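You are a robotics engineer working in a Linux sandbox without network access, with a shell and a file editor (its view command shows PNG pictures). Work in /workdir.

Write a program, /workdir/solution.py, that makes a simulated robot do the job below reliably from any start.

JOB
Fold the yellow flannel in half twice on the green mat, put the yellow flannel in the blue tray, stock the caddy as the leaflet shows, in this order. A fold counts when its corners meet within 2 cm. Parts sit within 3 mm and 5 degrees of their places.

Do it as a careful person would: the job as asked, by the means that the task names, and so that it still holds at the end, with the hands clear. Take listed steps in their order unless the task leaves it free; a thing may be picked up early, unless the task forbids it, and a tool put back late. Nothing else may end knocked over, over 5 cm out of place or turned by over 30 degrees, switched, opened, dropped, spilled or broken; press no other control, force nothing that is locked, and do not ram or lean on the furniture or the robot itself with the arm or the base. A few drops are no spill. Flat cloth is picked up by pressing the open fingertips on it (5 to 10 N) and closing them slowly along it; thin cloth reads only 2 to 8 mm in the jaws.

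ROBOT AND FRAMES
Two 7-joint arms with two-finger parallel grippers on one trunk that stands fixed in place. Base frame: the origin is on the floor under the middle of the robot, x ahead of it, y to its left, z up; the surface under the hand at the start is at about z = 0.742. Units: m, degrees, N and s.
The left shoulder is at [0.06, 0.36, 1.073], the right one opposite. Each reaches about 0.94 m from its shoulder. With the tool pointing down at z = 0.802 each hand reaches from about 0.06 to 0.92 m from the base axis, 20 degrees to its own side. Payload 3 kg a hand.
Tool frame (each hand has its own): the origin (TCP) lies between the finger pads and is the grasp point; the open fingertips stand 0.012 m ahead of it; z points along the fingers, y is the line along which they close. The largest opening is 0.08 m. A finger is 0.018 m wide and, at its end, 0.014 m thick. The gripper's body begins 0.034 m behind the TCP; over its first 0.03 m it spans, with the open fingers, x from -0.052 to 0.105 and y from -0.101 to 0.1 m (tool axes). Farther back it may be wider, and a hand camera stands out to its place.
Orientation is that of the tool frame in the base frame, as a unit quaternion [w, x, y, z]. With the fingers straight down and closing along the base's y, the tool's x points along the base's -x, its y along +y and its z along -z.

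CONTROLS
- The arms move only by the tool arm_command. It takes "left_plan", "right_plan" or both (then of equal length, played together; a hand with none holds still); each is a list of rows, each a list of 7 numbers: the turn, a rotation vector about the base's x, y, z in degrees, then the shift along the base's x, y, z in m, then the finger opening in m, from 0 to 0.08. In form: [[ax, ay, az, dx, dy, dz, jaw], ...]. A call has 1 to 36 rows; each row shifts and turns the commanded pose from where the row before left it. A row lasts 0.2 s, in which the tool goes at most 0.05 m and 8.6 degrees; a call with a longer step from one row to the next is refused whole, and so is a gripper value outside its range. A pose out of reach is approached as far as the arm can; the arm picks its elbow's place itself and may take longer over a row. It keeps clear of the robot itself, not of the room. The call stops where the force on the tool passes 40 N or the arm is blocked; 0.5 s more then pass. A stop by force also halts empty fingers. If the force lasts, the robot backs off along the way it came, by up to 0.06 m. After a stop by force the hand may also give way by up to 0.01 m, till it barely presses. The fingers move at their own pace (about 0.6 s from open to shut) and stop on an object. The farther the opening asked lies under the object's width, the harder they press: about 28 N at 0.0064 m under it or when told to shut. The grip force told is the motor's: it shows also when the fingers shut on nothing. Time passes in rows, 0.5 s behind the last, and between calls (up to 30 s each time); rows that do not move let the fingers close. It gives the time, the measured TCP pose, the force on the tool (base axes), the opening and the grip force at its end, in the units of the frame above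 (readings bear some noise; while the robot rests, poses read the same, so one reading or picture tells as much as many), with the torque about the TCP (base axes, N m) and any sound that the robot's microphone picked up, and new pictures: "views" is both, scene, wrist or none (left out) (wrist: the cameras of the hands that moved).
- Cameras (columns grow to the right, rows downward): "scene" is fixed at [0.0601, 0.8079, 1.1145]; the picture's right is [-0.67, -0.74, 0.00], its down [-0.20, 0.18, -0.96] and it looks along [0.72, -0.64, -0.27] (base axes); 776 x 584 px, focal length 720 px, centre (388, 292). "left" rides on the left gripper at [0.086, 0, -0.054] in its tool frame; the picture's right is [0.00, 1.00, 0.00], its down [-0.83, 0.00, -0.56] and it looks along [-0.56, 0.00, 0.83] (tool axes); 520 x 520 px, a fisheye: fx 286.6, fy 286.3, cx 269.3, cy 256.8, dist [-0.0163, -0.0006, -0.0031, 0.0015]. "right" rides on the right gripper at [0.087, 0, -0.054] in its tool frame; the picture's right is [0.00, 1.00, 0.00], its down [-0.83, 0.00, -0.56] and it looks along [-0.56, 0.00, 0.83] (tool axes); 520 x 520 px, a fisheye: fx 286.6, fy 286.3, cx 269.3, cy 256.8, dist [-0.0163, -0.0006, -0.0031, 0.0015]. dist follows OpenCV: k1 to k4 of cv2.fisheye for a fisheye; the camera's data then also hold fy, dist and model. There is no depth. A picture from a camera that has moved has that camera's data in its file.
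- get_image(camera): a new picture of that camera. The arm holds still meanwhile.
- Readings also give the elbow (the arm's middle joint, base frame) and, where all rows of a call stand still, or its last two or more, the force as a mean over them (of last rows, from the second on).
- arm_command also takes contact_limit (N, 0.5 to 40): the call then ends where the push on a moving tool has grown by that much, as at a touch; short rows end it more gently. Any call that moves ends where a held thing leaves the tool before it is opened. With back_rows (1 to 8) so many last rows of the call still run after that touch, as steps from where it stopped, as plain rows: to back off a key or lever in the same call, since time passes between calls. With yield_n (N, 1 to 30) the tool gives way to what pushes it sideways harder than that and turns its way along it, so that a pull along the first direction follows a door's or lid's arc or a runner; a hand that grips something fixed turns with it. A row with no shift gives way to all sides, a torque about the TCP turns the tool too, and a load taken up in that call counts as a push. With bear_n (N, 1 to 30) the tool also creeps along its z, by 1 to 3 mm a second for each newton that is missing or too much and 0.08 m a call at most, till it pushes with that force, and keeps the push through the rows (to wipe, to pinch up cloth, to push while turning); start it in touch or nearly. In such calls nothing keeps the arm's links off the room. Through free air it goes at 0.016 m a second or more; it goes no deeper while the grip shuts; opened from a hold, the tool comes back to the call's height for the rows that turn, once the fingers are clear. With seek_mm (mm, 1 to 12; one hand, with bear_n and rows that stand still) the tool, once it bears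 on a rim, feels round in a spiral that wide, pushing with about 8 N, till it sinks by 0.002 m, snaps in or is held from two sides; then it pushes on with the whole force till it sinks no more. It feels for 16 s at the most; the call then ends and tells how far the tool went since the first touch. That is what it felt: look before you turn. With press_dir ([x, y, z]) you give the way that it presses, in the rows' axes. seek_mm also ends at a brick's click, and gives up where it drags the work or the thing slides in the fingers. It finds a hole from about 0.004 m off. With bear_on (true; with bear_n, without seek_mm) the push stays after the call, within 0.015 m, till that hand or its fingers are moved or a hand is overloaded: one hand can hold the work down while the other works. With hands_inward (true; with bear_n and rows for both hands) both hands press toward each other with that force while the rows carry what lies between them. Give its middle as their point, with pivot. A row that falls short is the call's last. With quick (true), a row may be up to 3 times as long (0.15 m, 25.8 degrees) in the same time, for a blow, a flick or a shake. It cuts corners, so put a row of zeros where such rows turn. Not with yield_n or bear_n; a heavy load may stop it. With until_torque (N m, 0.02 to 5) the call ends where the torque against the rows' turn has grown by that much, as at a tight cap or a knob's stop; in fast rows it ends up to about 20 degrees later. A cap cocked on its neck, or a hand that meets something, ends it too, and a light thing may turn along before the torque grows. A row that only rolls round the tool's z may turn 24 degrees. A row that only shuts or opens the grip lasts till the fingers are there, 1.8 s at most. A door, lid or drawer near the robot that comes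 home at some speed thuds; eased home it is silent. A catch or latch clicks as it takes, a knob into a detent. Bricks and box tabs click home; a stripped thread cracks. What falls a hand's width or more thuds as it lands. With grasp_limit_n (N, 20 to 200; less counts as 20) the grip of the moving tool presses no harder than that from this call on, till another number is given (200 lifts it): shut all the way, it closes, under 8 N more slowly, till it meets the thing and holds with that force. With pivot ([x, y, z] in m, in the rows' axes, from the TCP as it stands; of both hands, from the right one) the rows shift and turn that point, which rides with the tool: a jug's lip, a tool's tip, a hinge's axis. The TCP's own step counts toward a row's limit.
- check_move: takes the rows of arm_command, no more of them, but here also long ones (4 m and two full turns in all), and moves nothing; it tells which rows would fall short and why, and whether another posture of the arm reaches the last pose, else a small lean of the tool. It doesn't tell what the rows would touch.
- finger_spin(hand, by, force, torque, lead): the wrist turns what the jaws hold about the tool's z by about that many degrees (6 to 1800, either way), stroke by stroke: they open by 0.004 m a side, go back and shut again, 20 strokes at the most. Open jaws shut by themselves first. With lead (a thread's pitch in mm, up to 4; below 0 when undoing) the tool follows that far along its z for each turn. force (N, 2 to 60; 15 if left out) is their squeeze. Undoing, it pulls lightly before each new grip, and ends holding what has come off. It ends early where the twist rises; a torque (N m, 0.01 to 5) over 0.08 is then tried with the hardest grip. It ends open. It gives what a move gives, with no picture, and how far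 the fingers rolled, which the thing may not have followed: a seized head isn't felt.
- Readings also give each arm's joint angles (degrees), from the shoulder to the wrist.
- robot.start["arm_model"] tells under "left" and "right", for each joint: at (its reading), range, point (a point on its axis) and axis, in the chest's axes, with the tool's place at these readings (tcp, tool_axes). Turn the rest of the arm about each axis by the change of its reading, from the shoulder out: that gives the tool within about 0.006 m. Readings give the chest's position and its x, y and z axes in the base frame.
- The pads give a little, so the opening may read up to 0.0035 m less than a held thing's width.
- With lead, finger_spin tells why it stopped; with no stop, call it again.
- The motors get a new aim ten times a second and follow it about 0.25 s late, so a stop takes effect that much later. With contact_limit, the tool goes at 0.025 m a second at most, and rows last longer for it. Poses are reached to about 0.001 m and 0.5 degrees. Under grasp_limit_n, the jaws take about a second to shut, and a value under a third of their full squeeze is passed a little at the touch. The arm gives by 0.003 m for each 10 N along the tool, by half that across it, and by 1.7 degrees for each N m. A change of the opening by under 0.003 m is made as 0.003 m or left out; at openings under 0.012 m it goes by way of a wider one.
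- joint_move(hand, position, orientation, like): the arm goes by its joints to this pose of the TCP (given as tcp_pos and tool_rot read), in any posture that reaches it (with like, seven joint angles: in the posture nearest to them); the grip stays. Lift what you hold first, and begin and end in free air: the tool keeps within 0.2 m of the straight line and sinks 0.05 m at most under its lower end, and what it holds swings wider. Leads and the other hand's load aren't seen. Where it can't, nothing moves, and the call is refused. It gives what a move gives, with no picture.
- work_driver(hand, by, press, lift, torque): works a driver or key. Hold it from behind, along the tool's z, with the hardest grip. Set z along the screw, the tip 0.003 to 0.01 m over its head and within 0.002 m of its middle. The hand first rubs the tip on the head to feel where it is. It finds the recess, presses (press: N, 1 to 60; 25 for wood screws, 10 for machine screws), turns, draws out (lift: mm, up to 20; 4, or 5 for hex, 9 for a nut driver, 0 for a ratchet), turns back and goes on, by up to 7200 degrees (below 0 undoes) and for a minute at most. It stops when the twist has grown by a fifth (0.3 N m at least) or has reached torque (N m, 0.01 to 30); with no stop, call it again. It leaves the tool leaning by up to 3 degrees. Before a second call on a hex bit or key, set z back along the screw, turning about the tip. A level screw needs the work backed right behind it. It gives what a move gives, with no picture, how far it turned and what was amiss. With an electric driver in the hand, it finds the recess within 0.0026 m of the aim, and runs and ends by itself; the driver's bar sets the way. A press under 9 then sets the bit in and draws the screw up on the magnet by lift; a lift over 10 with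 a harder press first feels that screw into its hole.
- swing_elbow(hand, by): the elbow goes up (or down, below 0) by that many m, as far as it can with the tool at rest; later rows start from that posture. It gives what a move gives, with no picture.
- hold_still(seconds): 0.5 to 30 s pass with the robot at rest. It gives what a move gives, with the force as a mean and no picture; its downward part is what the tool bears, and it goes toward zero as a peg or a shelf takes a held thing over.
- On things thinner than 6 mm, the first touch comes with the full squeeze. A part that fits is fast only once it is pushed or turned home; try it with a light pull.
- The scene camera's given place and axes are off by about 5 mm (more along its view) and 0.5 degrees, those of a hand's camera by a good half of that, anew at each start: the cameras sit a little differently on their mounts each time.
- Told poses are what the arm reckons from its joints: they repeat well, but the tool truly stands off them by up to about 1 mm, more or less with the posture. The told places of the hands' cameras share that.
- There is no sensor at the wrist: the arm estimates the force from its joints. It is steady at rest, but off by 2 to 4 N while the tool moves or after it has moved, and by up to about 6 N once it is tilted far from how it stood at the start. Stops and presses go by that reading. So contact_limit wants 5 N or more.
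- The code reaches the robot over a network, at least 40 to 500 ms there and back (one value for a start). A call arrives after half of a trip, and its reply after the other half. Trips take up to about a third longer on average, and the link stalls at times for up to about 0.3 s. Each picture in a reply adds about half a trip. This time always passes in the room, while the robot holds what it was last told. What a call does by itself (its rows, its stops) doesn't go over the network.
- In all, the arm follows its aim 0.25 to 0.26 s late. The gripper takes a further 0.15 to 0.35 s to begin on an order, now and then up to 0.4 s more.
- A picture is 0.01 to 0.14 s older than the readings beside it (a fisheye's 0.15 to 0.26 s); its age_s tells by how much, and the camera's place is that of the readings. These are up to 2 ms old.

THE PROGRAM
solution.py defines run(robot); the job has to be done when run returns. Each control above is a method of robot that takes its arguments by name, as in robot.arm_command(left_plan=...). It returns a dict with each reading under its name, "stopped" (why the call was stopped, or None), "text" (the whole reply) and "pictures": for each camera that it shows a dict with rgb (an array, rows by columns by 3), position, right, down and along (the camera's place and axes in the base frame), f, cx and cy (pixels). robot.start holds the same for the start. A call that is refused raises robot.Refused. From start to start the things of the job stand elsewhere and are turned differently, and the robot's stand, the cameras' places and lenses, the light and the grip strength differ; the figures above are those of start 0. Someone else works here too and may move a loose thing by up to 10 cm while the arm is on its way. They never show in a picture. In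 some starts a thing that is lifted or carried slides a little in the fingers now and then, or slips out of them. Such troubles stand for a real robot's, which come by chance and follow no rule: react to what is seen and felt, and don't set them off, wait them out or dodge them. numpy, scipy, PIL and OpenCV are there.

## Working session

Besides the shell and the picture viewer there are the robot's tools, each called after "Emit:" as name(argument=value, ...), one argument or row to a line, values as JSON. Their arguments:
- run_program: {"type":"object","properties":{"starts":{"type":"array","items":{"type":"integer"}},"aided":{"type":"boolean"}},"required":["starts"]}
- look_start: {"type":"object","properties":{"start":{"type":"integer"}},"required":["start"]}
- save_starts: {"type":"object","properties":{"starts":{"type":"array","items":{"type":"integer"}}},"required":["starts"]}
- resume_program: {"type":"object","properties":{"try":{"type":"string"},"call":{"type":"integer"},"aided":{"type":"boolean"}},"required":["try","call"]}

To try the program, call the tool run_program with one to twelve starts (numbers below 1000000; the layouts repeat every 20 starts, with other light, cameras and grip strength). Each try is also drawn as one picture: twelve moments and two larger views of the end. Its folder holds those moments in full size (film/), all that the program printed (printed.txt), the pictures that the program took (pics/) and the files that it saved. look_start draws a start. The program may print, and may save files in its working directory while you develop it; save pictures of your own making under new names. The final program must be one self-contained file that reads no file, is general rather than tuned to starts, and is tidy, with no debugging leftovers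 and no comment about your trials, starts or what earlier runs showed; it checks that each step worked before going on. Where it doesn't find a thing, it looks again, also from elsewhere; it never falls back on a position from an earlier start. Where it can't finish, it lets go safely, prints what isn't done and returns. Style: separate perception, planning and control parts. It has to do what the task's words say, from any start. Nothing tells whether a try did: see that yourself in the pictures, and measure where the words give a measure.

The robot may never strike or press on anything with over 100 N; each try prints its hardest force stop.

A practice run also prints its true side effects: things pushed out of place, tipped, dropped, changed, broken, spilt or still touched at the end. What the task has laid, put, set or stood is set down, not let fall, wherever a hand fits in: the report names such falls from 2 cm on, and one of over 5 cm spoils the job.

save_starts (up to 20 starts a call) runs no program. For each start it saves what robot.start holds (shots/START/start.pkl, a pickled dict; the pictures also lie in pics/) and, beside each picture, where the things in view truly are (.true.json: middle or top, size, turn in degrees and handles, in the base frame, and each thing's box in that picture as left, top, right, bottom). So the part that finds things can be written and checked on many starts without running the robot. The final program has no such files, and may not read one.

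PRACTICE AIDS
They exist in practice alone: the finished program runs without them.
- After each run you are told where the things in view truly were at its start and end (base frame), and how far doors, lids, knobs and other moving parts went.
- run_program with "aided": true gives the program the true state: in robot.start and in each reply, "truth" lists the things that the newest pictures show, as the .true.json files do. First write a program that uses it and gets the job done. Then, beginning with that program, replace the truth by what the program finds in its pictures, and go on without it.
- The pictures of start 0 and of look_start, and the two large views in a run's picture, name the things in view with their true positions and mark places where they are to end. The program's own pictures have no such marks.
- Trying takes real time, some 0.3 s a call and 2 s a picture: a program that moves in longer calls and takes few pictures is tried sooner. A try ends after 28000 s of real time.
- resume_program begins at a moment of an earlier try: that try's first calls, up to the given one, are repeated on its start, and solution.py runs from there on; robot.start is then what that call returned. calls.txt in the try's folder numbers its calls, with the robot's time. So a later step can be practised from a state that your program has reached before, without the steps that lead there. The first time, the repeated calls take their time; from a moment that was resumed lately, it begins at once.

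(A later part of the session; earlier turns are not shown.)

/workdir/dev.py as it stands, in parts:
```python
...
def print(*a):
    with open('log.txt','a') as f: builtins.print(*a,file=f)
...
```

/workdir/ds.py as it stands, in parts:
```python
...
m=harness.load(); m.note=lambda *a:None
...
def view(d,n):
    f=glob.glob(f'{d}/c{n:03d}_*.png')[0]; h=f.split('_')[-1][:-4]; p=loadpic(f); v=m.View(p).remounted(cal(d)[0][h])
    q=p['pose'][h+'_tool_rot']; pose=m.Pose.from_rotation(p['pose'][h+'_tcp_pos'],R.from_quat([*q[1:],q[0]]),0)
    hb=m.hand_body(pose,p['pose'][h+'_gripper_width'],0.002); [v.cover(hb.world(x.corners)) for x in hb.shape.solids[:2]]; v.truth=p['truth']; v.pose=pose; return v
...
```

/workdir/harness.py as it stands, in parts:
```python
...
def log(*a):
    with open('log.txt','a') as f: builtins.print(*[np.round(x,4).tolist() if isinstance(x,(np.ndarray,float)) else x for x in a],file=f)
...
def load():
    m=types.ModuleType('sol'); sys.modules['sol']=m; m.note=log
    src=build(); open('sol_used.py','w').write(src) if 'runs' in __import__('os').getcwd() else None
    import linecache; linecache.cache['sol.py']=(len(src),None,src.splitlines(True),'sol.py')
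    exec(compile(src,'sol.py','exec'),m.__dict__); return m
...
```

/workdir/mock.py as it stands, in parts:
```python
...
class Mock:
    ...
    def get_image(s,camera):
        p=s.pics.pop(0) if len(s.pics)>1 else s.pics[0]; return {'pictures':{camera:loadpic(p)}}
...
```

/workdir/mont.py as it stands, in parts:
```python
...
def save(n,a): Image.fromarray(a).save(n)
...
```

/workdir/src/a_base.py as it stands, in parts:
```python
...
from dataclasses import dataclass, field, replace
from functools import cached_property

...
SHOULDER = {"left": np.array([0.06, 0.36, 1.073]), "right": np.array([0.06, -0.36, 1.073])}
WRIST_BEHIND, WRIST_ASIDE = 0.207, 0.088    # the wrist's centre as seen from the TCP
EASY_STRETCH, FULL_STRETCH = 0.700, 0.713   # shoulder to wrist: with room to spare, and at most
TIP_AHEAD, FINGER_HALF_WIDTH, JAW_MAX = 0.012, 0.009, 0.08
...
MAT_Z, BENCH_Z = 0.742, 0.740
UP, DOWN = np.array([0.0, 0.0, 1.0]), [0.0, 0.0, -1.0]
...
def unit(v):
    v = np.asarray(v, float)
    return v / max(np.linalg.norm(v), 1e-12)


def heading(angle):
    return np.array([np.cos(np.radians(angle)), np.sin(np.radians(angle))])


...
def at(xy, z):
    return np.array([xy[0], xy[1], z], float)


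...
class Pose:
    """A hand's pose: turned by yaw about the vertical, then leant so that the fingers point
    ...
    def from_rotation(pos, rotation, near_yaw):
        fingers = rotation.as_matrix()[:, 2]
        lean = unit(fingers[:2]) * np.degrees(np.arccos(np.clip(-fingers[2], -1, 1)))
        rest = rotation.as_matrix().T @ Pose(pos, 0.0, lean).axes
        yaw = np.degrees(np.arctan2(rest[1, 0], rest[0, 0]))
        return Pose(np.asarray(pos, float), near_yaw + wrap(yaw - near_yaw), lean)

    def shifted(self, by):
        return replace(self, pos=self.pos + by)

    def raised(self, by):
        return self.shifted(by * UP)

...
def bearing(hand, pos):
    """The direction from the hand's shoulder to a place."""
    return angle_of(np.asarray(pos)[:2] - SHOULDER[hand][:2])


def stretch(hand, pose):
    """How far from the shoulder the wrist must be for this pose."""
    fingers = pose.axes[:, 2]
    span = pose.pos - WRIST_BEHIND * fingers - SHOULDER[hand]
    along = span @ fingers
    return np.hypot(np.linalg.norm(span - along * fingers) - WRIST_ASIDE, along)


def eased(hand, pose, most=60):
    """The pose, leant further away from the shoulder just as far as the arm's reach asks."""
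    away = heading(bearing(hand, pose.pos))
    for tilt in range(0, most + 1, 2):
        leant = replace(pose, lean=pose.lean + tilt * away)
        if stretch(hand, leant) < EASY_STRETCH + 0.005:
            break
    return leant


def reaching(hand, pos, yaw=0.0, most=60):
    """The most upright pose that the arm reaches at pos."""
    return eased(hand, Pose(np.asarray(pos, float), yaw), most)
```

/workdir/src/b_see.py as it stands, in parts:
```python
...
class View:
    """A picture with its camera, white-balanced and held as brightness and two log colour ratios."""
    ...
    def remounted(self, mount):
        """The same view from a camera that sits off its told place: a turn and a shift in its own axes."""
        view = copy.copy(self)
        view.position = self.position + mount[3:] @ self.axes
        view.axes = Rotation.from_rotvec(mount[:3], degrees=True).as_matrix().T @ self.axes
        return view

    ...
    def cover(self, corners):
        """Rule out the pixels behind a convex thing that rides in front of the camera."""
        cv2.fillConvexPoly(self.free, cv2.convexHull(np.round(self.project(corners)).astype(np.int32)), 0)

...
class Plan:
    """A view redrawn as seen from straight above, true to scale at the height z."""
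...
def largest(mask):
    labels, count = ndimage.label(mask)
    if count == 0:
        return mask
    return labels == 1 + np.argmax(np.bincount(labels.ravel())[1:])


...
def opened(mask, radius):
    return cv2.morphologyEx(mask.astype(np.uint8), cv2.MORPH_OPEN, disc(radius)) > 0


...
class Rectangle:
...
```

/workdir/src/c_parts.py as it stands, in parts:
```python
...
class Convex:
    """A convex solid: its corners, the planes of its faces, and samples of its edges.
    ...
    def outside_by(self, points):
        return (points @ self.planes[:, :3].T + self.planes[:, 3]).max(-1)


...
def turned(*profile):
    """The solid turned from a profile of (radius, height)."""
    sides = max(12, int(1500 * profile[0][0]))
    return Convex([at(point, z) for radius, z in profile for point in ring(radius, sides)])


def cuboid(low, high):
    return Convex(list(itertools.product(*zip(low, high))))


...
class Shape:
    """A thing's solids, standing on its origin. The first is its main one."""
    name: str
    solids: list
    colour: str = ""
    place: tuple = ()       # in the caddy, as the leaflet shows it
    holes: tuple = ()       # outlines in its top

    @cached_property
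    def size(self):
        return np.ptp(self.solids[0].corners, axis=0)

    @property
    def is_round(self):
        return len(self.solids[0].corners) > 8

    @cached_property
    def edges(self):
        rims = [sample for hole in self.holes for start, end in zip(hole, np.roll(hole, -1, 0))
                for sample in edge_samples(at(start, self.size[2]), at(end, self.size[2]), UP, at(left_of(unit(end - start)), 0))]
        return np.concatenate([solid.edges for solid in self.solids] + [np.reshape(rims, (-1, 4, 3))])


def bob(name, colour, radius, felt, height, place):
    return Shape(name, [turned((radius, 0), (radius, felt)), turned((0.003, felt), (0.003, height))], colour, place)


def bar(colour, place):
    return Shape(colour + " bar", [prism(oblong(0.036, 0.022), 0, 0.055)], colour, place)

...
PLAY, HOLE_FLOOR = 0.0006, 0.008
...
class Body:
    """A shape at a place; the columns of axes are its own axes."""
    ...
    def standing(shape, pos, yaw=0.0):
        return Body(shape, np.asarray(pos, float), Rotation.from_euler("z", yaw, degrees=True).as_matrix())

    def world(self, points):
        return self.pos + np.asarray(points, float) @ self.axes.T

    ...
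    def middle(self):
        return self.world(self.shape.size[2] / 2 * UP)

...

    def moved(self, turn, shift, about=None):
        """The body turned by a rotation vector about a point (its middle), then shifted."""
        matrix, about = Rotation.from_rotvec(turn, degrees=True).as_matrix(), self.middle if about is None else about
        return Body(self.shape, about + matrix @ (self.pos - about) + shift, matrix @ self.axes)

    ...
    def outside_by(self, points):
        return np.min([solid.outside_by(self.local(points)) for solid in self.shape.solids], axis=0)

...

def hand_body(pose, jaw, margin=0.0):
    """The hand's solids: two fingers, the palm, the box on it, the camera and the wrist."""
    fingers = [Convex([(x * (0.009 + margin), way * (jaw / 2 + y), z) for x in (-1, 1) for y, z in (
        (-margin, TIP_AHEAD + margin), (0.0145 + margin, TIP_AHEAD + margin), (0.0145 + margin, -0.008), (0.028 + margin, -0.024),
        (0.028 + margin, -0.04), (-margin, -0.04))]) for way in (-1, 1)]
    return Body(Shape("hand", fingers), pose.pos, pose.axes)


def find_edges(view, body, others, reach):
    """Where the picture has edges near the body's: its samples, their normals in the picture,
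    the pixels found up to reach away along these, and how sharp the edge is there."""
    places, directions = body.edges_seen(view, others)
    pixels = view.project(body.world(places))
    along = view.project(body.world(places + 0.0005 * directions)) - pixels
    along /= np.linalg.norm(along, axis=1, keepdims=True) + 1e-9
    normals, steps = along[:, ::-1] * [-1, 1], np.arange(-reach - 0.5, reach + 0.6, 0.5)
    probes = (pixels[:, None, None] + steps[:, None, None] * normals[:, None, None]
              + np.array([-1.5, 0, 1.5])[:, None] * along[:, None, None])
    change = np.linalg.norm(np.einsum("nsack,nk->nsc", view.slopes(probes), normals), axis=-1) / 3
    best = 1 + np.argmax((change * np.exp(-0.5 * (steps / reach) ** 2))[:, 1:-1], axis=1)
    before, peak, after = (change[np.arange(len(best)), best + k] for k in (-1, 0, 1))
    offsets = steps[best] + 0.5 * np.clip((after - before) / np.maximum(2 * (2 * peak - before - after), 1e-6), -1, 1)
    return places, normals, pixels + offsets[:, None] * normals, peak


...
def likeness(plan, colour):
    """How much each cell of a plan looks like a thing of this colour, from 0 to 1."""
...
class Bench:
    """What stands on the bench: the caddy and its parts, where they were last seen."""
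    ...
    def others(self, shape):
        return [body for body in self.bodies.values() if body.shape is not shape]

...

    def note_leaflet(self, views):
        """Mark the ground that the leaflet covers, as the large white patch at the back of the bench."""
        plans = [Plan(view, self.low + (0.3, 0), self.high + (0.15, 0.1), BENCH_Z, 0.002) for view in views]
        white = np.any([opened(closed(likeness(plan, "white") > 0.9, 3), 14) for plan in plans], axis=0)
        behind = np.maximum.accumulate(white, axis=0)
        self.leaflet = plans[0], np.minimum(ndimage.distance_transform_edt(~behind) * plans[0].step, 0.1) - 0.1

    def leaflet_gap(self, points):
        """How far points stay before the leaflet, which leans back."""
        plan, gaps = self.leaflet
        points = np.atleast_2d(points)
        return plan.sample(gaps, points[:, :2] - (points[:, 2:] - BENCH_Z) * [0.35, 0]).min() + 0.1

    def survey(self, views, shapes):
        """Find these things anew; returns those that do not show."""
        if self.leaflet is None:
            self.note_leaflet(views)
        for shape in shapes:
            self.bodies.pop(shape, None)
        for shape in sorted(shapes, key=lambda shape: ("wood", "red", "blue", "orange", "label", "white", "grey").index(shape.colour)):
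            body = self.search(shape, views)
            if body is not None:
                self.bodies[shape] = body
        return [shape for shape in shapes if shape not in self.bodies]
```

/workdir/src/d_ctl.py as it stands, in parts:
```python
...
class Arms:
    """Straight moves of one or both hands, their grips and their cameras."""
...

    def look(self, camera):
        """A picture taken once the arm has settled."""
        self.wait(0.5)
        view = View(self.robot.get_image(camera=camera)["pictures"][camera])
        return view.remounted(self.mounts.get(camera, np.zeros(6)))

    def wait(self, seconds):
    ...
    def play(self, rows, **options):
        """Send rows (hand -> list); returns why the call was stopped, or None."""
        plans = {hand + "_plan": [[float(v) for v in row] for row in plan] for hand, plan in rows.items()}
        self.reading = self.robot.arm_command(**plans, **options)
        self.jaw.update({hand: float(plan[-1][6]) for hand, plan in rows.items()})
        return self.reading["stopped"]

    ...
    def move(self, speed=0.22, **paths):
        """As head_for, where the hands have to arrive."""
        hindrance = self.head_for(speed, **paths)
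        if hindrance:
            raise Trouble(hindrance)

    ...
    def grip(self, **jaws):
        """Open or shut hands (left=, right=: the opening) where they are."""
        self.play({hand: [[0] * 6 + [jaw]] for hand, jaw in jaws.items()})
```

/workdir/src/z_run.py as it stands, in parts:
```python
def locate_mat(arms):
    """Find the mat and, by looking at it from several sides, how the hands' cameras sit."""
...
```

View /workdir/v/a.png

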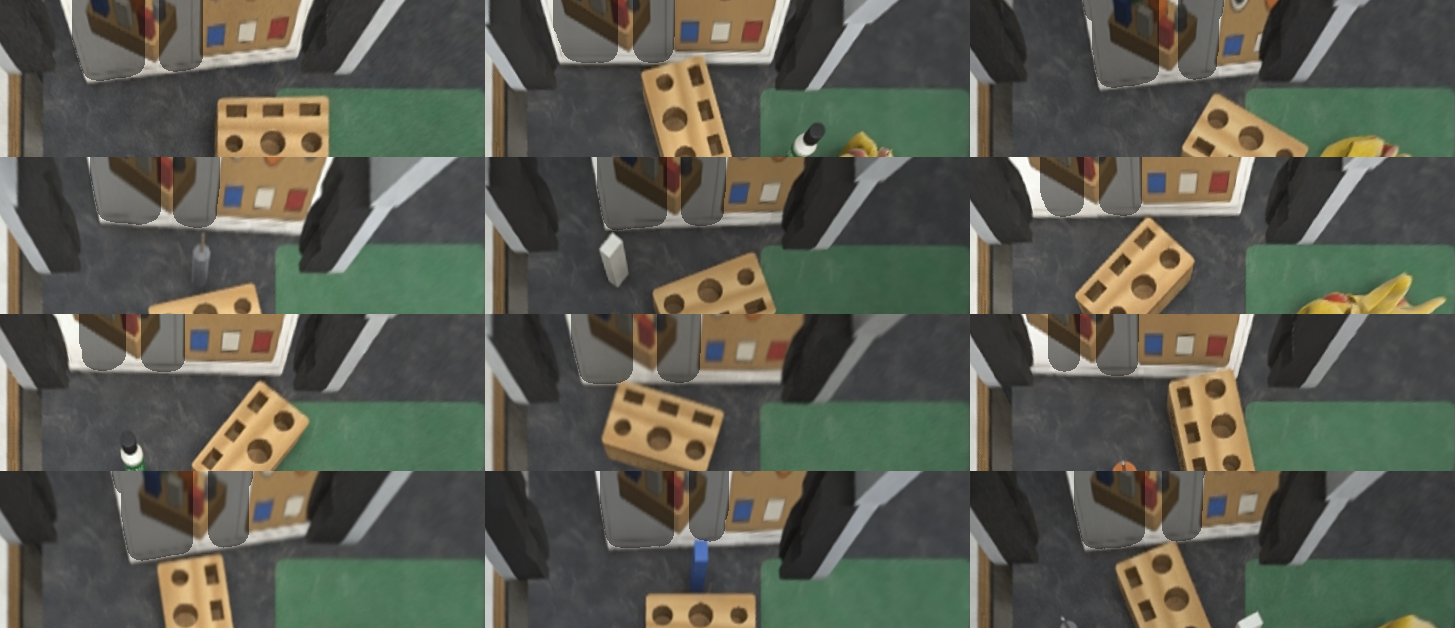

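```bash
cd /workdir; ls runs/047_start7/film runs/037*/ | head -50; python3 - <<'E'
from PIL import Image
import glob
fs=sorted(glob.glob('/workdir/runs/047_start7/film/*'))
print([Image.open(f).size for f in fs])
im=Image.open('/workdir/runs/047_start7/film.png'); print(im.size); im.save('/workdir/v/a.png')
E
```

```text
runs/037_start16/:
calls.txt
film
film.png
log.txt
pics
printed.txt
sol_used.py
solution.py

runs/047_start7/film:
00_0s.png
01_0s.png
02_13s.png
03_18s.png
04_24s.png
05_36s.png
06_42s.png
07_54s.png
08_59s.png
09_65s.png
10_76s.png
11_76s.png
[(640, 400), (640, 400), (640, 400), (640, 400), (640, 400), (640, 400), (640, 400), (640, 400), (640, 400), (640, 400), (640, 400), (640, 400)]
(1280, 1000)
```

View /workdir/v/a.png

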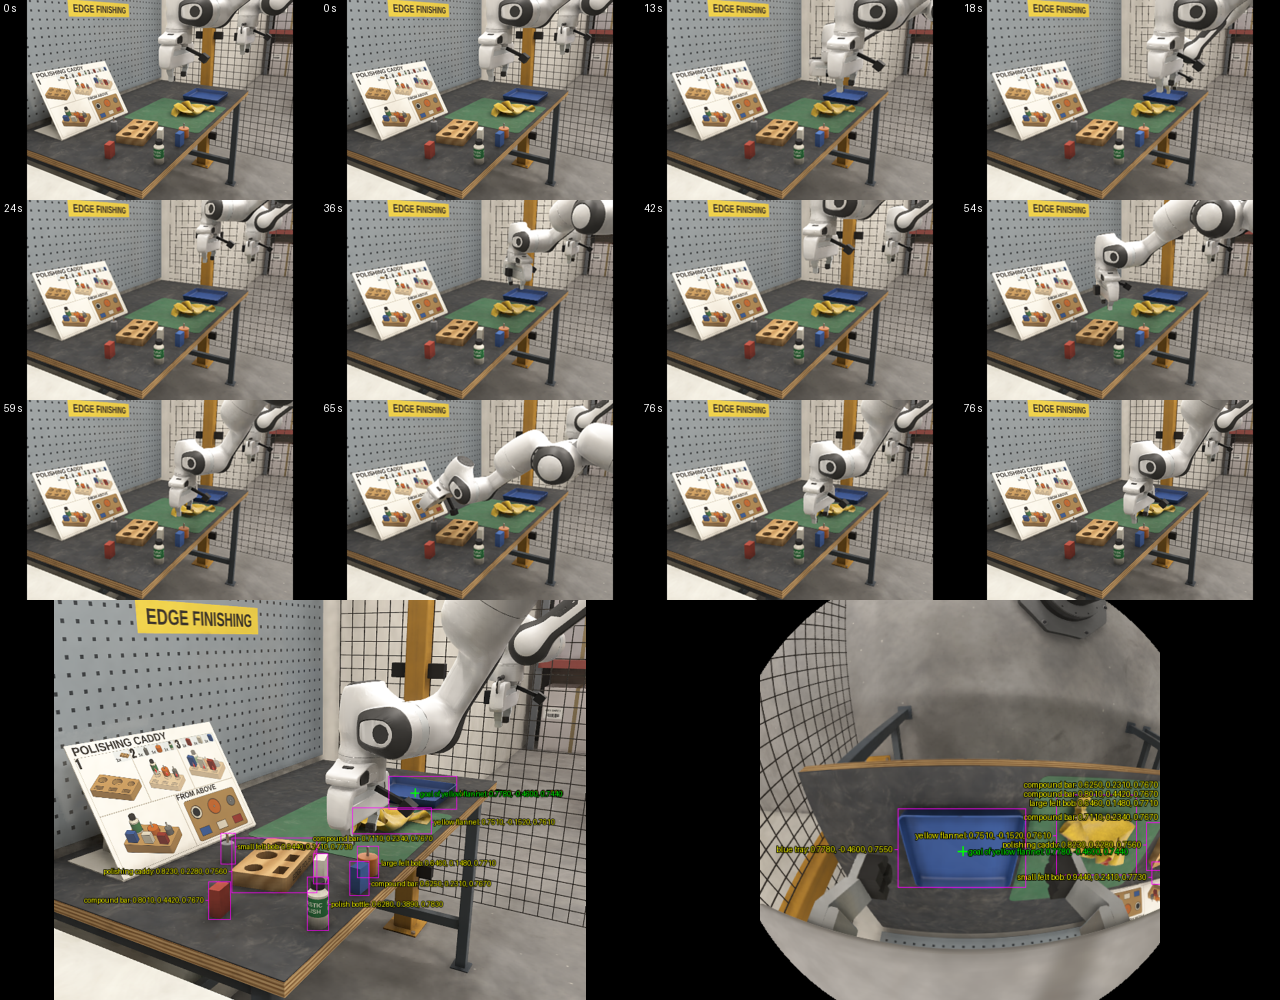

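```bash
cd /workdir; python3 - <<'E'
s=open('/workdir/src/c_parts.py').read()
a=s.index("    def note_leaflet(self, views):"); b=s.index("    def survey(self, views, shapes):")
s=s[:a]+'''    def note_leaflet(self, views):
        """Trace the foot of the leaflet, the large white patch at the back of the bench."""
        plans = [Plan(view, self.low + (0.3, 0), self.high + (0.15, 0), BENCH_Z, 0.002) for view in views]
        white = largest(opened(np.any([likeness(plan, "white") > 0.9 for plan in plans], axis=0), 1))
        front = np.where(white.any(0), np.argmax(white, axis=0), 10 * len(white))
        front = ndimage.minimum_filter1d(ndimage.median_filter(front, 45), 21)
        self.leaflet = plans[0].places(np.column_stack([front, np.arange(len(front))]))

    def leaflet_gap(self, points):
        """How far points stay before the leaflet, which leans back."""
        x, y, z = np.atleast_2d(points).T
        return (np.interp(y, self.leaflet[:, 1], self.leaflet[:, 0]) + 0.35 * (z - BENCH_Z) - x).min()

'''+s[b:]
a=s.index("def hand_body("); b=s.index("def find_edges(")
s=s[:a]+'''@lru_cache(maxsize=200)
def hand_shape(jaw, margin=0.0):
    """The hand's solids in the tool frame: two fingers, the palm, the box on it, the camera and its arm, the flange."""
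    finger = [(-margin, TIP_AHEAD + margin), (0.0145 + margin, TIP_AHEAD + margin), (0.0145 + margin, -0.008),
              (0.028 + margin, -0.024), (0.028 + margin, -0.04), (-margin, -0.04)]
    fingers = [Convex([(x * (FINGER_HALF_WIDTH + margin), way * (jaw / 2 + y), z) for x in (-1, 1) for y, z in finger])
               for way in (-1, 1)]
    palm = Convex([(x * thick, way * y, z) for x in (-1, 1) for way in (-1, 1)
                   for thick, y, z in ((0.02, 0.101, -0.034), (0.021, 0.101, -0.1), (0.031, 0.04, -0.05), (0.031, 0.04, -0.11))])
    return Shape("hand", fingers + [palm, cuboid((-0.053, -0.018, -0.085), (0, 0.018, -0.043)),
                                    cuboid((0.075, -0.018, -0.09), (0.113, 0.018, -0.044)),
                                    cuboid((0, -0.018, -0.11), (0.09, 0.018, -0.062)), turned((0.046, -0.2), (0.046, -0.098))])


def hand_body(pose, jaw, margin=0.0):
    return Body(hand_shape(round(float(jaw), 3), margin), pose.pos, pose.axes)


'''+s[b:]
s=s.replace('''        return np.concatenate([solid.edges for solid in self.solids] + [np.reshape(rims, (-1, 4, 3))])
''','''        return np.concatenate([solid.edges for solid in self.solids] + [np.reshape(rims, (-1, 4, 3))])

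    @cached_property
    def points(self):
        """Points all over the edges, about 8 mm apart, and the corners of all but the round solids."""
        places = np.concatenate([solid.edges[:, 0] for solid in self.solids])
        thinned = places[np.unique(np.round(places / 0.008), axis=0, return_index=True)[1]]
        return np.concatenate([thinned] + [solid.corners for solid in self.solids if len(solid.corners) < 20])
''')
s=s.replace('''    def moved(self, turn, shift, about=None):''','''    @cached_property
    def points(self):
        return self.world(self.shape.points)

    def gap_to(self, other):
        """About how far the bodies are apart, if that is under 3 cm; below 0 if they meet."""
        gaps = [0.03]
        for one, two in ((self, other), (other, self)):
            near = two.points[np.all((two.points > one.points.min(0) - 0.03) & (two.points < one.points.max(0) + 0.03), axis=1)]
            gaps += [one.outside_by(near).min()] if len(near) else []
        return min(gaps)

    def moved(self, turn, shift, about=None):''')
open('/workdir/src/c_parts.py','w').write(s)
s=open('/workdir/src/a_base.py').read()
s=s.replace("import cached_property","import cached_property, lru_cache")
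a=s.index("def stretch("); b=s.index("def eased(")
s=s[:a]+'''def wrist_centre(hand, pose):
    """Where the arm's wrist is for this pose, with the elbow up."""
    fingers = pose.axes[:, 2]
    flange = pose.pos - WRIST_BEHIND * fingers
    span = SHOULDER[hand] - flange
    return flange + WRIST_ASIDE * unit(span - (span @ fingers) * fingers)


def stretch(hand, pose):
    """How far from the shoulder the wrist must be for this pose."""
    return np.linalg.norm(wrist_centre(hand, pose) - SHOULDER[hand])


'''+s[b:]
s=s.replace('''    @property
    def rotation(self):''','''    @cached_property
    def rotation(self):''').replace('''    @property
    def axes(self):''','''    @cached_property
    def axes(self):''')
open('/workdir/src/a_base.py','w').write(s)
E
cat > src/f_caddy.py <<'E'
# ======================================================================================
# Planning: grips on the caddy's parts
# ======================================================================================

ROLL_MIDDLE, ROLL_RANGE = {"left": -45.0, "right": 45.0}, 150.0     # the wrist's turn from the shoulder's bearing
GRIP_HEIGHT = {"bottle": 0.056, "orange bob": 0.035, "grey bob": 0.038}
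OPEN_BY, RELEASE_BY = 0.014, 0.008


def seated(part, caddy):
    """The part in its place in the caddy."""
    return Body(part, caddy.world(at(part.place, HOLE_FLOOR)), caddy.axes)


def tool_pose(hand, pos, axes):
    return Pose.from_rotation(pos, Rotation.from_matrix(axes), bearing(hand, pos) + ROLL_MIDDLE[hand])


def room_for(bench, hand, pose, jaw, obstacles):
    """How far the hand and the wrist behind it stay from the bench, the leaflet and these bodies, up to 3 cm."""
    body, wrist = hand_body(pose, jaw), wrist_centre(hand, pose)
    arm = unit(SHOULDER[hand] - wrist)
    aside = unit(np.cross(arm, pose.axes[:, 2]))
    balls = wrist + np.array([[0, 0], [0, 0.06], [0, -0.06], [0.06, 0.05], [0.06, -0.05], [0.13, 0]]) @ [arm, aside]
    gaps = [body.points[:, 2].min() - MAT_Z, balls[:, 2].min() - 0.055 - MAT_Z, bench.leaflet_gap(body.points)]
    for other in obstacles:
        gaps += [body.gap_to(other), spatial.distance.cdist(balls, other.points).min() - 0.055]
    return min(gaps)


@dataclass(frozen=True, eq=False)
class Grip:
    """A hand on a part: its pose, the part's width between the fingers, and how awkward that is."""
    hand: str
    pose: Pose
    width: float
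    cost: float


def grip_on(bench, hand, body, turn, tilt, open_by, obstacles):
    """The grip turned about the part's axis and tipped about the fingers' line by so much, or None if it is not to be had."""
    own = Pose(GRIP_HEIGHT.get(body.shape.name, 0.045) * UP, turn, tilt * heading(turn))
    pos, axes = body.world(own.pos), body.axes @ own.axes
    if abs(axes[2, 1]) > 0.15 or axes[2, 2] > -0.4:
        return None
    pose, width = tool_pose(hand, pos, axes), body.shape.size[0 if turn % 180 == 90 else 1]
    reach, roll = stretch(hand, pose), pose.yaw - bearing(hand, pos)
    if reach > FULL_STRETCH - 0.003 or abs(roll - ROLL_MIDDLE[hand]) > ROLL_RANGE:
        return None
    room = room_for(bench, hand, pose, width + open_by, obstacles)
    if room < 0.002:
        return None
    return Grip(hand, pose, width, np.linalg.norm(pose.lean) / 60 + abs(roll) / 400 + 60 * max(0.014 - room, 0) + 40 * max(reach - 0.69, 0))


def grips_on(bench, hand, body, tilt, open_by, obstacles):
    """All grips of one tilt, by their turn."""
    turns = range(0, 360, 10 if body.shape.is_round else 90)
    grips = {turn: grip_on(bench, hand, body, turn, tilt, open_by, obstacles) for turn in turns}
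    return {turn: grip for turn, grip in grips.items() if grip is not None}
E
cat > t_q.py <<'E'
from ds import *
import json,time
for s in range(20):
    T=[]
    for f in glob.glob(f'shots/{s}/**/*.true.json',recursive=True):
        t=json.load(open(f)); T+=t if isinstance(t,list) else t.get('things',t)
    c=[t for t in T if t['name']=='polishing caddy'][0]
    caddy=m.Body.standing(m.CADDY,[*c['centre'][:2],0.74],c['yaw'])
    B=m.Bench(m.Rectangle(np.array([0.758,0]),m.MAT_SIZE,0)); B.leaflet=np.array([[0.97,-1],[0.97,1]])
    obs=[caddy]; out=[]; t0=time.time()
    for p in m.PARTS:
        b=m.seated(p,caddy); best=None
        for tilt in range(-55,56,5):
            for turn,g in m.grips_on(B,'left',b,tilt,m.RELEASE_BY,obs).items():
                if best is None or g.cost<best[0]: best=(g.cost,tilt,turn,m.room_for(B,'left',g.pose,g.width+0.008,obs),m.stretch('left',g.pose))
        d=np.linalg.norm(b.pos[:2]-m.SHOULDER['left'][:2])
        out.append(f"{d:.3f} "+('-------------------' if best is None else f"c{best[0]:.1f} t{best[1]:3d} r{best[3]*1000:2.0f} s{best[4]:.3f}")); obs.append(b)
    print(f'{s:2d}',f"{c['yaw']:5.0f}",' | '.join(out),f'{time.time()-t0:.0f}s')
E
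time OMP_NUM_THREADS=1 python3 t_q.py
```

```text
 0    90 0.769 c0.7 t  0 r 2 s0.686 | 0.780 ------------------- | 0.796 c0.2 t 10 r16 s0.681 | 0.827 c0.8 t 20 r 6 s0.684 | 0.837 c1.6 t 15 r 2 s0.706 | 0.851 ------------------- 1s
 1  -123 0.784 c1.2 t  0 r 2 s0.701 | 0.816 ------------------- | 0.852 c0.6 t 30 r13 s0.686 | 0.734 c0.4 t  0 r 9 s0.650 | 0.766 c0.7 t  0 r 5 s0.682 | 0.803 c1.0 t 10 r 2 s0.692 1s
 2    87 0.766 c0.7 t  0 r 2 s0.683 | 0.774 ------------------- | 0.788 c0.1 t  5 r17 s0.688 | 0.824 c0.8 t 20 r 6 s0.681 | 0.832 c1.4 t 15 r 2 s0.701 | 0.844 ------------------- 1s
 3    16 0.895 ------------------- | 0.834 ------------------- | 0.774 c0.0 t  0 r20 s0.689 | 0.920 ------------------- | 0.864 ------------------- | 0.810 c1.4 t 15 r 2 s0.699 1s
 4    39 0.840 ------------------- | 0.790 ------------------- | 0.743 c0.0 t  0 r16 s0.658 | 0.877 ------------------- | 0.832 c1.6 t 25 r 4 s0.701 | 0.790 c1.0 t 10 r 2 s0.680 1s
 5  -121 0.806 ------------------- | 0.818 ------------------- | 0.835 c0.5 t 25 r14 s0.684 | 0.749 c0.3 t  0 r 9 s0.665 | 0.761 c0.7 t  0 r 3 s0.677 | 0.779 c0.8 t  5 r 3 s0.679 1s
 6   -61 0.858 ------------------- | 0.831 ------------------- | 0.809 c0.3 t 15 r15 s0.684 | 0.804 c0.7 t 10 r 8 s0.691 | 0.777 c0.8 t  5 r 3 s0.677 | 0.754 c0.8 t  0 r 2 s0.670 1s
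 7   -77 0.824 ------------------- | 0.795 ------------------- | 0.771 c0.1 t  0 r16 s0.686 | 0.770 c0.4 t  0 r 9 s0.686 | 0.741 c0.7 t  0 r 5 s0.657 | 0.717 c0.8 t  0 r 2 s0.633 1s
 8   -69 0.828 ------------------- | 0.792 ------------------- | 0.760 c0.0 t  0 r16 s0.675 | 0.778 c0.5 t  5 r 8 s0.680 | 0.741 c0.7 t  0 r 5 s0.657 | 0.709 c0.8 t  0 r 2 s0.626 1s
 9   137 0.739 c0.7 t  0 r 2 s0.656 | 0.793 ------------------- | 0.849 c0.5 t 30 r14 s0.683 | 0.781 c0.6 t  5 r 8 s0.685 | 0.830 c1.3 t 30 r 3 s0.685 | 0.881 ------------------- 1s
10   110 0.706 c0.7 t  0 r 2 s0.623 | 0.731 ------------------- | 0.762 c0.0 t  0 r16 s0.677 | 0.762 c0.3 t  0 r 9 s0.678 | 0.784 c0.8 t  5 r 3 s0.685 | 0.812 c1.0 t 15 r 2 s0.686 2s
11   141 0.727 c0.7 t  0 r 2 s0.644 | 0.786 ------------------- | 0.848 c0.5 t 25 r15 s0.691 | 0.762 c0.4 t  0 r 9 s0.678 | 0.817 c1.0 t 20 r 4 s0.683 | 0.873 ------------------- 1s
12    73 0.845 ------------------- | 0.812 ------------------- | 0.783 c0.2 t  5 r18 s0.683 | 0.893 ------------------- | 0.864 ------------------- | 0.839 ------------------- 1s
13  -168 0.757 c0.7 t  0 r 2 s0.674 | 0.824 ------------------- | 0.891 c2.4 t-45 r 7 s0.709 | 0.745 c0.4 t  0 r 8 s0.661 | 0.810 c0.9 t 15 r 4 s0.680 | 0.874 ------------------- 1s
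14     9 0.835 ------------------- | 0.768 ------------------- | 0.701 c0.0 t  0 r20 s0.616 | 0.848 c1.2 t 25 r 6 s0.696 | 0.786 c0.7 t  5 r 4 s0.686 | 0.724 c0.8 t  0 r 3 s0.640 2s
15    38 0.803 ------------------- | 0.756 ------------------- | 0.714 c0.0 t  0 r16 s0.629 | 0.843 c1.4 t 30 r 6 s0.698 | 0.802 c1.0 t 15 r 4 s0.690 | 0.764 c0.8 t  0 r 3 s0.680 2s
16  -105 0.802 ------------------- | 0.810 ------------------- | 0.823 c0.4 t 20 r15 s0.684 | 0.744 c0.3 t  0 r 9 s0.660 | 0.752 c0.7 t  0 r 3 s0.668 | 0.766 c0.8 t  0 r 2 s0.682 1s
17   -90 0.818 ------------------- | 0.811 ------------------- | 0.810 c0.3 t 15 r17 s0.688 | 0.760 c0.3 t  0 r 9 s0.676 | 0.753 c0.7 t  0 r 3 s0.669 | 0.752 c0.7 t  0 r 2 s0.668 1s
18  -158 0.730 c0.7 t  0 r 2 s0.647 | 0.794 ------------------- | 0.860 c0.8 t 30 r11 s0.693 | 0.713 c0.4 t  0 r 8 s0.629 | 0.776 c0.7 t  0 r 5 s0.692 | 0.839 ------------------- 1s
19   152 0.712 c0.7 t  0 r 2 s0.629 | 0.775 ------------------- | 0.840 c0.4 t 25 r15 s0.683 | 0.743 c0.4 t  0 r 8 s0.659 | 0.801 c0.8 t 10 r 5 s0.688 | 0.860 ------------------- 1s
real	0m26.472s
user	0m26.106s
sys	0m0.090s
```

```bash
cd /workdir; python3 - <<'E'
s=open('/workdir/src/d_ctl.py').read()
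s=s.replace('''        view = View(self.robot.get_image(camera=camera)["pictures"][camera])
        return view.remounted(self.mounts.get(camera, np.zeros(6)))
''','''        view = View(self.robot.get_image(camera=hand)["pictures"][hand]).remounted(self.mounts[hand])
        fingers = hand_body(self.pose(hand), self.width(hand), 0.0015)
        for finger in fingers.shape.solids[:2]:
            view.cover(fingers.world(finger.corners))
        return view
''').replace('''    def look(self, camera):
        """A picture taken once the arm has settled."""''','''    def look(self, hand):
        """A picture from a hand's camera, taken once the arm has settled."""''')
open('/workdir/src/d_ctl.py','w').write(s)
E
cat > solution.py <<'E'
import sys; sys.path.insert(0,'/workdir')
import harness, numpy as np
from harness import log
def tr(p,names=('polish','bob','bar')):
    for t in p.last.get('truth') or []:
        if any(n in t['name'] for n in names): log('  T',t['name'],t['centre'],t['yaw'],t['tilt'],t['foot_top_z'])
def f(m,p):
    A=m.Arms(p); mat,_=m.locate_mat(A); B=m.Bench(mat); V=[]
    for pl in ((0.60,mat.middle[1]+0.40,1.06),(0.68,mat.middle[1]+0.30,1.0)):
        A.move(left=m.reaching('left',pl)); V.append(A.look('left'))
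    log('missing',B.survey(V,(m.CADDY,)+m.PARTS))
    m.HOLE_FLOOR=0.014
    for part in (m.BOTTLE,m.PARTS[3],m.PARTS[0]):
        best=None; others=B.others(part)
        for tilt in range(-45,46,5):
            G=m.grips_on(B,'left',m.seated(part,B.bodies[m.CADDY]),tilt,0.008,others)
            P=m.grips_on(B,'left',B.bodies[part],tilt,0.014,others) if G else {}
            for a,g in G.items():
                for b,h in P.items():
                    if (part.is_round or (a-b)%180==0) and (best is None or g.cost+h.cost<best[0]): best=(g.cost+h.cost,tilt,a,b,g,h)
        if best is None: log('no plan',part.name); continue
        c,tilt,a,b,g,h=best; log('plan',part.name,c,tilt,a,b,g.pose.yaw,h.pose.yaw)
        up=lambda q,z=0.93: q.raised(z-q.pos[2])
        A.jaw['left']=h.width+0.014
        A.move(left=[up(A.pose('left')),up(h.pose),h.pose.raised(0.07)]); v=A.look('left')
        body,q=m.fit(B.bodies[part],[v],m.ON_BENCH[:4],others); log('close',q,1000*(body.pos-B.bodies[part].pos),body.pos)
        h=m.grip_on(B,'left',body,b,tilt,0.014,others) or h
        A.move(left=[h.pose.raised(0.065),h.pose],speed=0.1); A.grip(left=0)
        pose=A.pose('left'); ax=pose.axes.T
        def free(ax): return [[0,0,0,*(0.003*ax[0])],[0,0,0,*(0.002*ax[1])],[0,0,0,*(0.003*ax[2])],[*(2*ax[1]),0,0,0],[*(0.3*ax[0]),0,0,0],[*(0.3*ax[2]),0,0,0]]
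        v=A.look('left'); b2,q=m.fit(body,[v],free(ax),others); log('held0',q,1000*(b2.pos-body.pos)@pose.axes,b2.tilt); tr(p,(part.name[-3:],))
        rel=(pose.axes.T@(body.pos-pose.pos),pose.axes.T@body.axes)
        A.move(left=[up(pose),up(g.pose),g.pose.raised(0.028)],speed=0.15)
        for k in range(2):
            v=A.look('left'); pose=A.pose('left'); guess=m.Body(part,pose.pos+pose.axes@rel[0],pose.axes@rel[1])
            held,q=m.fit(guess,[v],free(pose.axes.T),[]); log('held',q,1000*(held.pos-guess.pos)@pose.axes,held.tilt,held.pos)
            caddy,q=m.fit(B.bodies[m.CADDY],[v],np.diag([0.5,0.5,3,0.005,0.005,0.001]),[held]+[o for o in others if o.shape is not m.CADDY]); log('caddy',q,1000*(caddy.pos-B.bodies[m.CADDY].pos),caddy.yaw,caddy.tilt)
            tr(p,(part.name[-3:],'caddy'))
            t=m.seated(part,caddy); d=t.pos-held.pos; log('off',1000*d)
            if k==0: A.move(left=pose.shifted(m.at(d[:2],0)),speed=0.03)
        z0=A.pose('left').pos[2]
        A.play({'left':[[0,0,0,0,0,-0.004,0]]*11},contact_limit=7); log('went',1000*(z0-A.pose('left').pos[2]),'bottom',held.pos[2]-(z0-A.pose('left').pos[2]))
        A.look('left'); A.grip(left=h.width+0.008); A.move(left=A.pose('left').raised(0.08),speed=0.1); A.look('left'); tr(p,(part.name[-3:],'caddy'))
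        B.bodies[part]=t
def run(robot): harness.run(robot,f)
E
```

```text
(no output)
```

Emit:
run_program(
  starts=[14,7,0,9],
  aided=true,
)

```text
start 14: the program ran to its end; ended at 121 s after 84 calls; force stops 0; side effects: none; picture: runs/058_start14/film.png
truly, at the start (base frame, m): yellow flannel middle [0.741, -0.093, 0.762], its own corners [[0.75, 0.027, 0.743], [0.796, -0.071, 0.743], [0.662, -0.182, 0.745], [0.743, -0.116, 0.799]], 23% lying open; green mat top [0.758, -0.12, 0.742], turned -90.0 degrees; tray top [0.728, -0.46, 0.744], turned -90.0 degrees; polishing caddy middle [0.826, 0.248, 0.756], turned 9.0 degrees; polish bottle middle [0.678, 0.217, 0.783], turned 109.0 degrees; large felt bob middle [0.595, 0.292, 0.771], turned -173.0 degrees; small felt bob middle [0.669, 0.391, 0.773], turned 149.0 degrees; compound bar middle [0.662, 0.29, 0.767], turned 62.0 degrees; compound bar middle [0.672, 0.143, 0.767], turned -72.0 degrees; compound bar middle [0.611, 0.104, 0.768], turned 12.0 degrees; blue tray middle [0.728, -0.46, 0.755], turned -90.0 degrees
truly, at the end (base frame, m): yellow flannel middle [0.741, -0.093, 0.762], its own corners [[0.75, 0.027, 0.743], [0.796, -0.071, 0.743], [0.662, -0.182, 0.745], [0.743, -0.116, 0.799]], 23% lying open; green mat top [0.758, -0.12, 0.742], turned -90.0 degrees; tray top [0.728, -0.46, 0.744], turned -90.0 degrees; polishing caddy middle [0.825, 0.248, 0.756], turned 9.0 degrees; polish bottle middle [0.752, 0.259, 0.795], turned 132.0 degrees; large felt bob middle [0.595, 0.292, 0.771], turned -173.0 degrees; small felt bob middle [0.89, 0.28, 0.785], turned 137.0 degrees; compound bar middle [0.662, 0.29, 0.767], turned 62.0 degrees; compound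 bar middle [0.895, 0.222, 0.779], turned 9.0 degrees; compound bar middle [0.611, 0.104, 0.768], turned 12.0 degrees; leaflet middle [1.081, 0.186, 0.873], turned -81.0 degrees; blue tray middle [0.728, -0.46, 0.755], turned -90.0 degrees

start 7: the program ran to its end; ended at 96 s after 64 calls; force stops 0; side effects: none; picture: runs/058_start7/film.png
truly, at the start (base frame, m): yellow flannel middle [0.751, -0.152, 0.761], its own corners [[0.78, -0.047, 0.743], [0.808, -0.159, 0.743], [0.64, -0.212, 0.744], [0.755, -0.175, 0.782]], 24% lying open; green mat top [0.808, -0.12, 0.742], turned -90.0 degrees; tray top [0.778, -0.46, 0.744], turned -90.0 degrees; polishing caddy middle [0.823, 0.228, 0.756], turned -77.0 degrees; polish bottle middle [0.628, 0.389, 0.783], turned -106.0 degrees; large felt bob middle [0.646, 0.148, 0.771], turned 20.0 degrees; small felt bob middle [0.944, 0.241, 0.773], turned 164.0 degrees; compound bar middle [0.711, 0.234, 0.767], turned -72.0 degrees; compound bar middle [0.801, 0.442, 0.767], turned -80.0 degrees; compound bar middle [0.625, 0.231, 0.767], turned 88.0 degrees
truly, at the end (base frame, m): yellow flannel middle [0.751, -0.152, 0.761], its own corners [[0.78, -0.047, 0.743], [0.808, -0.159, 0.743], [0.64, -0.212, 0.744], [0.755, -0.175, 0.782]], 24% lying open; green mat top [0.808, -0.12, 0.742], turned -90.0 degrees; tray top [0.778, -0.46, 0.744], turned -90.0 degrees; polishing caddy middle [0.823, 0.228, 0.756], turned -77.0 degrees; polish bottle middle [0.829, 0.302, 0.795], turned -107.0 degrees; large felt bob middle [0.646, 0.148, 0.771], turned 20.0 degrees; small felt bob middle [0.944, 0.241, 0.773], turned 164.0 degrees; compound bar middle [0.711, 0.234, 0.767], turned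 -72.0 degrees; compound bar middle [0.802, 0.156, 0.779], turned -78.0 degrees; compound bar middle [0.625, 0.231, 0.767], turned 88.0 degrees; blue tray middle [0.778, -0.46, 0.755], turned -90.0 degrees; leaflet middle [1.14, 0.222, 0.873], turned -94.0 degrees

start 0: the program ran to its end; ended at 126 s after 84 calls; force stops 0; side effects: none; picture: runs/058_start0/film.png
truly, at the start (base frame, m): yellow flannel middle [0.716, -0.055, 0.763], its own corners [[0.7, 0.059, 0.743], [0.766, -0.032, 0.745], [0.677, -0.169, 0.743], [0.727, -0.04, 0.784]], 20% lying open; green mat top [0.758, -0.02, 0.742], turned -90.0 degrees; tray top [0.728, -0.36, 0.744], turned -90.0 degrees; polishing caddy middle [0.847, 0.21, 0.758], turned 90.0 degrees; polish bottle middle [0.674, 0.305, 0.783], turned -44.0 degrees; large felt bob middle [0.567, 0.485, 0.771], turned -173.0 degrees; small felt bob middle [0.702, 0.447, 0.773], turned -116.0 degrees; compound bar middle [0.615, 0.239, 0.767], turned 113.0 degrees; compound bar middle [0.631, 0.386, 0.767], turned 55.0 degrees; compound bar middle [0.752, 0.365, 0.767], turned 10.0 degrees; blue tray middle [0.728, -0.36, 0.755], turned -90.0 degrees
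truly, at the end (base frame, m): yellow flannel middle [0.716, -0.055, 0.763], its own corners [[0.7, 0.059, 0.743], [0.766, -0.032, 0.745], [0.677, -0.169, 0.743], [0.727, -0.04, 0.784]], 20% lying open; green mat top [0.758, -0.02, 0.742], turned -90.0 degrees; tray top [0.728, -0.36, 0.744], turned -90.0 degrees; polishing caddy middle [0.847, 0.21, 0.758], turned 91.0 degrees; polish bottle middle [0.825, 0.141, 0.798], turned -57.0 degrees; large felt bob middle [0.567, 0.485, 0.771], turned -173.0 degrees; small felt bob middle [0.824, 0.281, 0.785], turned -131.0 degrees; compound bar middle [0.615, 0.239, 0.767], turned 113.0 degrees; compound bar middle [0.883, 0.277, 0.78], turned 90.0 degrees; compound bar middle [0.752, 0.365, 0.767], turned 10.0 degrees; leaflet middle [1.093, 0.369, 0.873], turned -83.0 degrees; blue tray middle [0.728, -0.36, 0.755], turned -90.0 degrees

start 9: the program ran to its end; ended at 123 s after 84 calls; force stops 0; side effects: none; picture: runs/058_start9/film.png
truly, at the start (base frame, m): yellow flannel middle [0.804, -0.111, 0.761], its own corners [[0.767, -0.013, 0.743], [0.846, -0.083, 0.748], [0.761, -0.23, 0.743], [0.828, -0.108, 0.769]], 22% lying open; green mat top [0.758, -0.12, 0.742], turned -90.0 degrees; tray top [0.728, -0.46, 0.744], turned -90.0 degrees; polishing caddy middle [0.865, 0.307, 0.756], turned 137.0 degrees; polish bottle middle [0.698, 0.15, 0.783], turned -174.0 degrees; large felt bob middle [0.644, 0.367, 0.771], turned -99.0 degrees; small felt bob middle [0.592, 0.27, 0.773], turned -1.0 degrees; compound bar middle [0.631, 0.188, 0.767], turned -30.0 degrees; compound bar middle [0.692, 0.265, 0.767], turned -49.0 degrees; compound bar middle [0.569, 0.176, 0.767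], turned -173.0 degrees; blue tray middle [0.728, -0.46, 0.755], turned -90.0 degrees
truly, at the end (base frame, m): yellow flannel middle [0.804, -0.111, 0.761], its own corners [[0.767, -0.013, 0.743], [0.846, -0.083, 0.748], [0.761, -0.23, 0.743], [0.828, -0.108, 0.769]], 22% lying open; green mat top [0.758, -0.12, 0.742], turned -90.0 degrees; tray top [0.728, -0.46, 0.744], turned -90.0 degrees; polishing caddy middle [0.863, 0.308, 0.756], turned 137.0 degrees; polish bottle middle [0.899, 0.244, 0.795], turned 170.0 degrees; large felt bob middle [0.644, 0.367, 0.771], turned -99.0 degrees; small felt bob middle [0.797, 0.34, 0.785], turned 6.0 degrees; compound bar middle [0.631, 0.188, 0.767], turned -30.0 degrees; compound bar middle [0.839, 0.379, 0.779], turned -43.0 degrees; compound bar middle [0.569, 0.176, 0.767], turned -173.0 degrees; blue tray middle [0.728, -0.46, 0.755], turned -90.0 degrees; leaflet middle [1.115, 0.313, 0.873], turned -89.0 degrees
```

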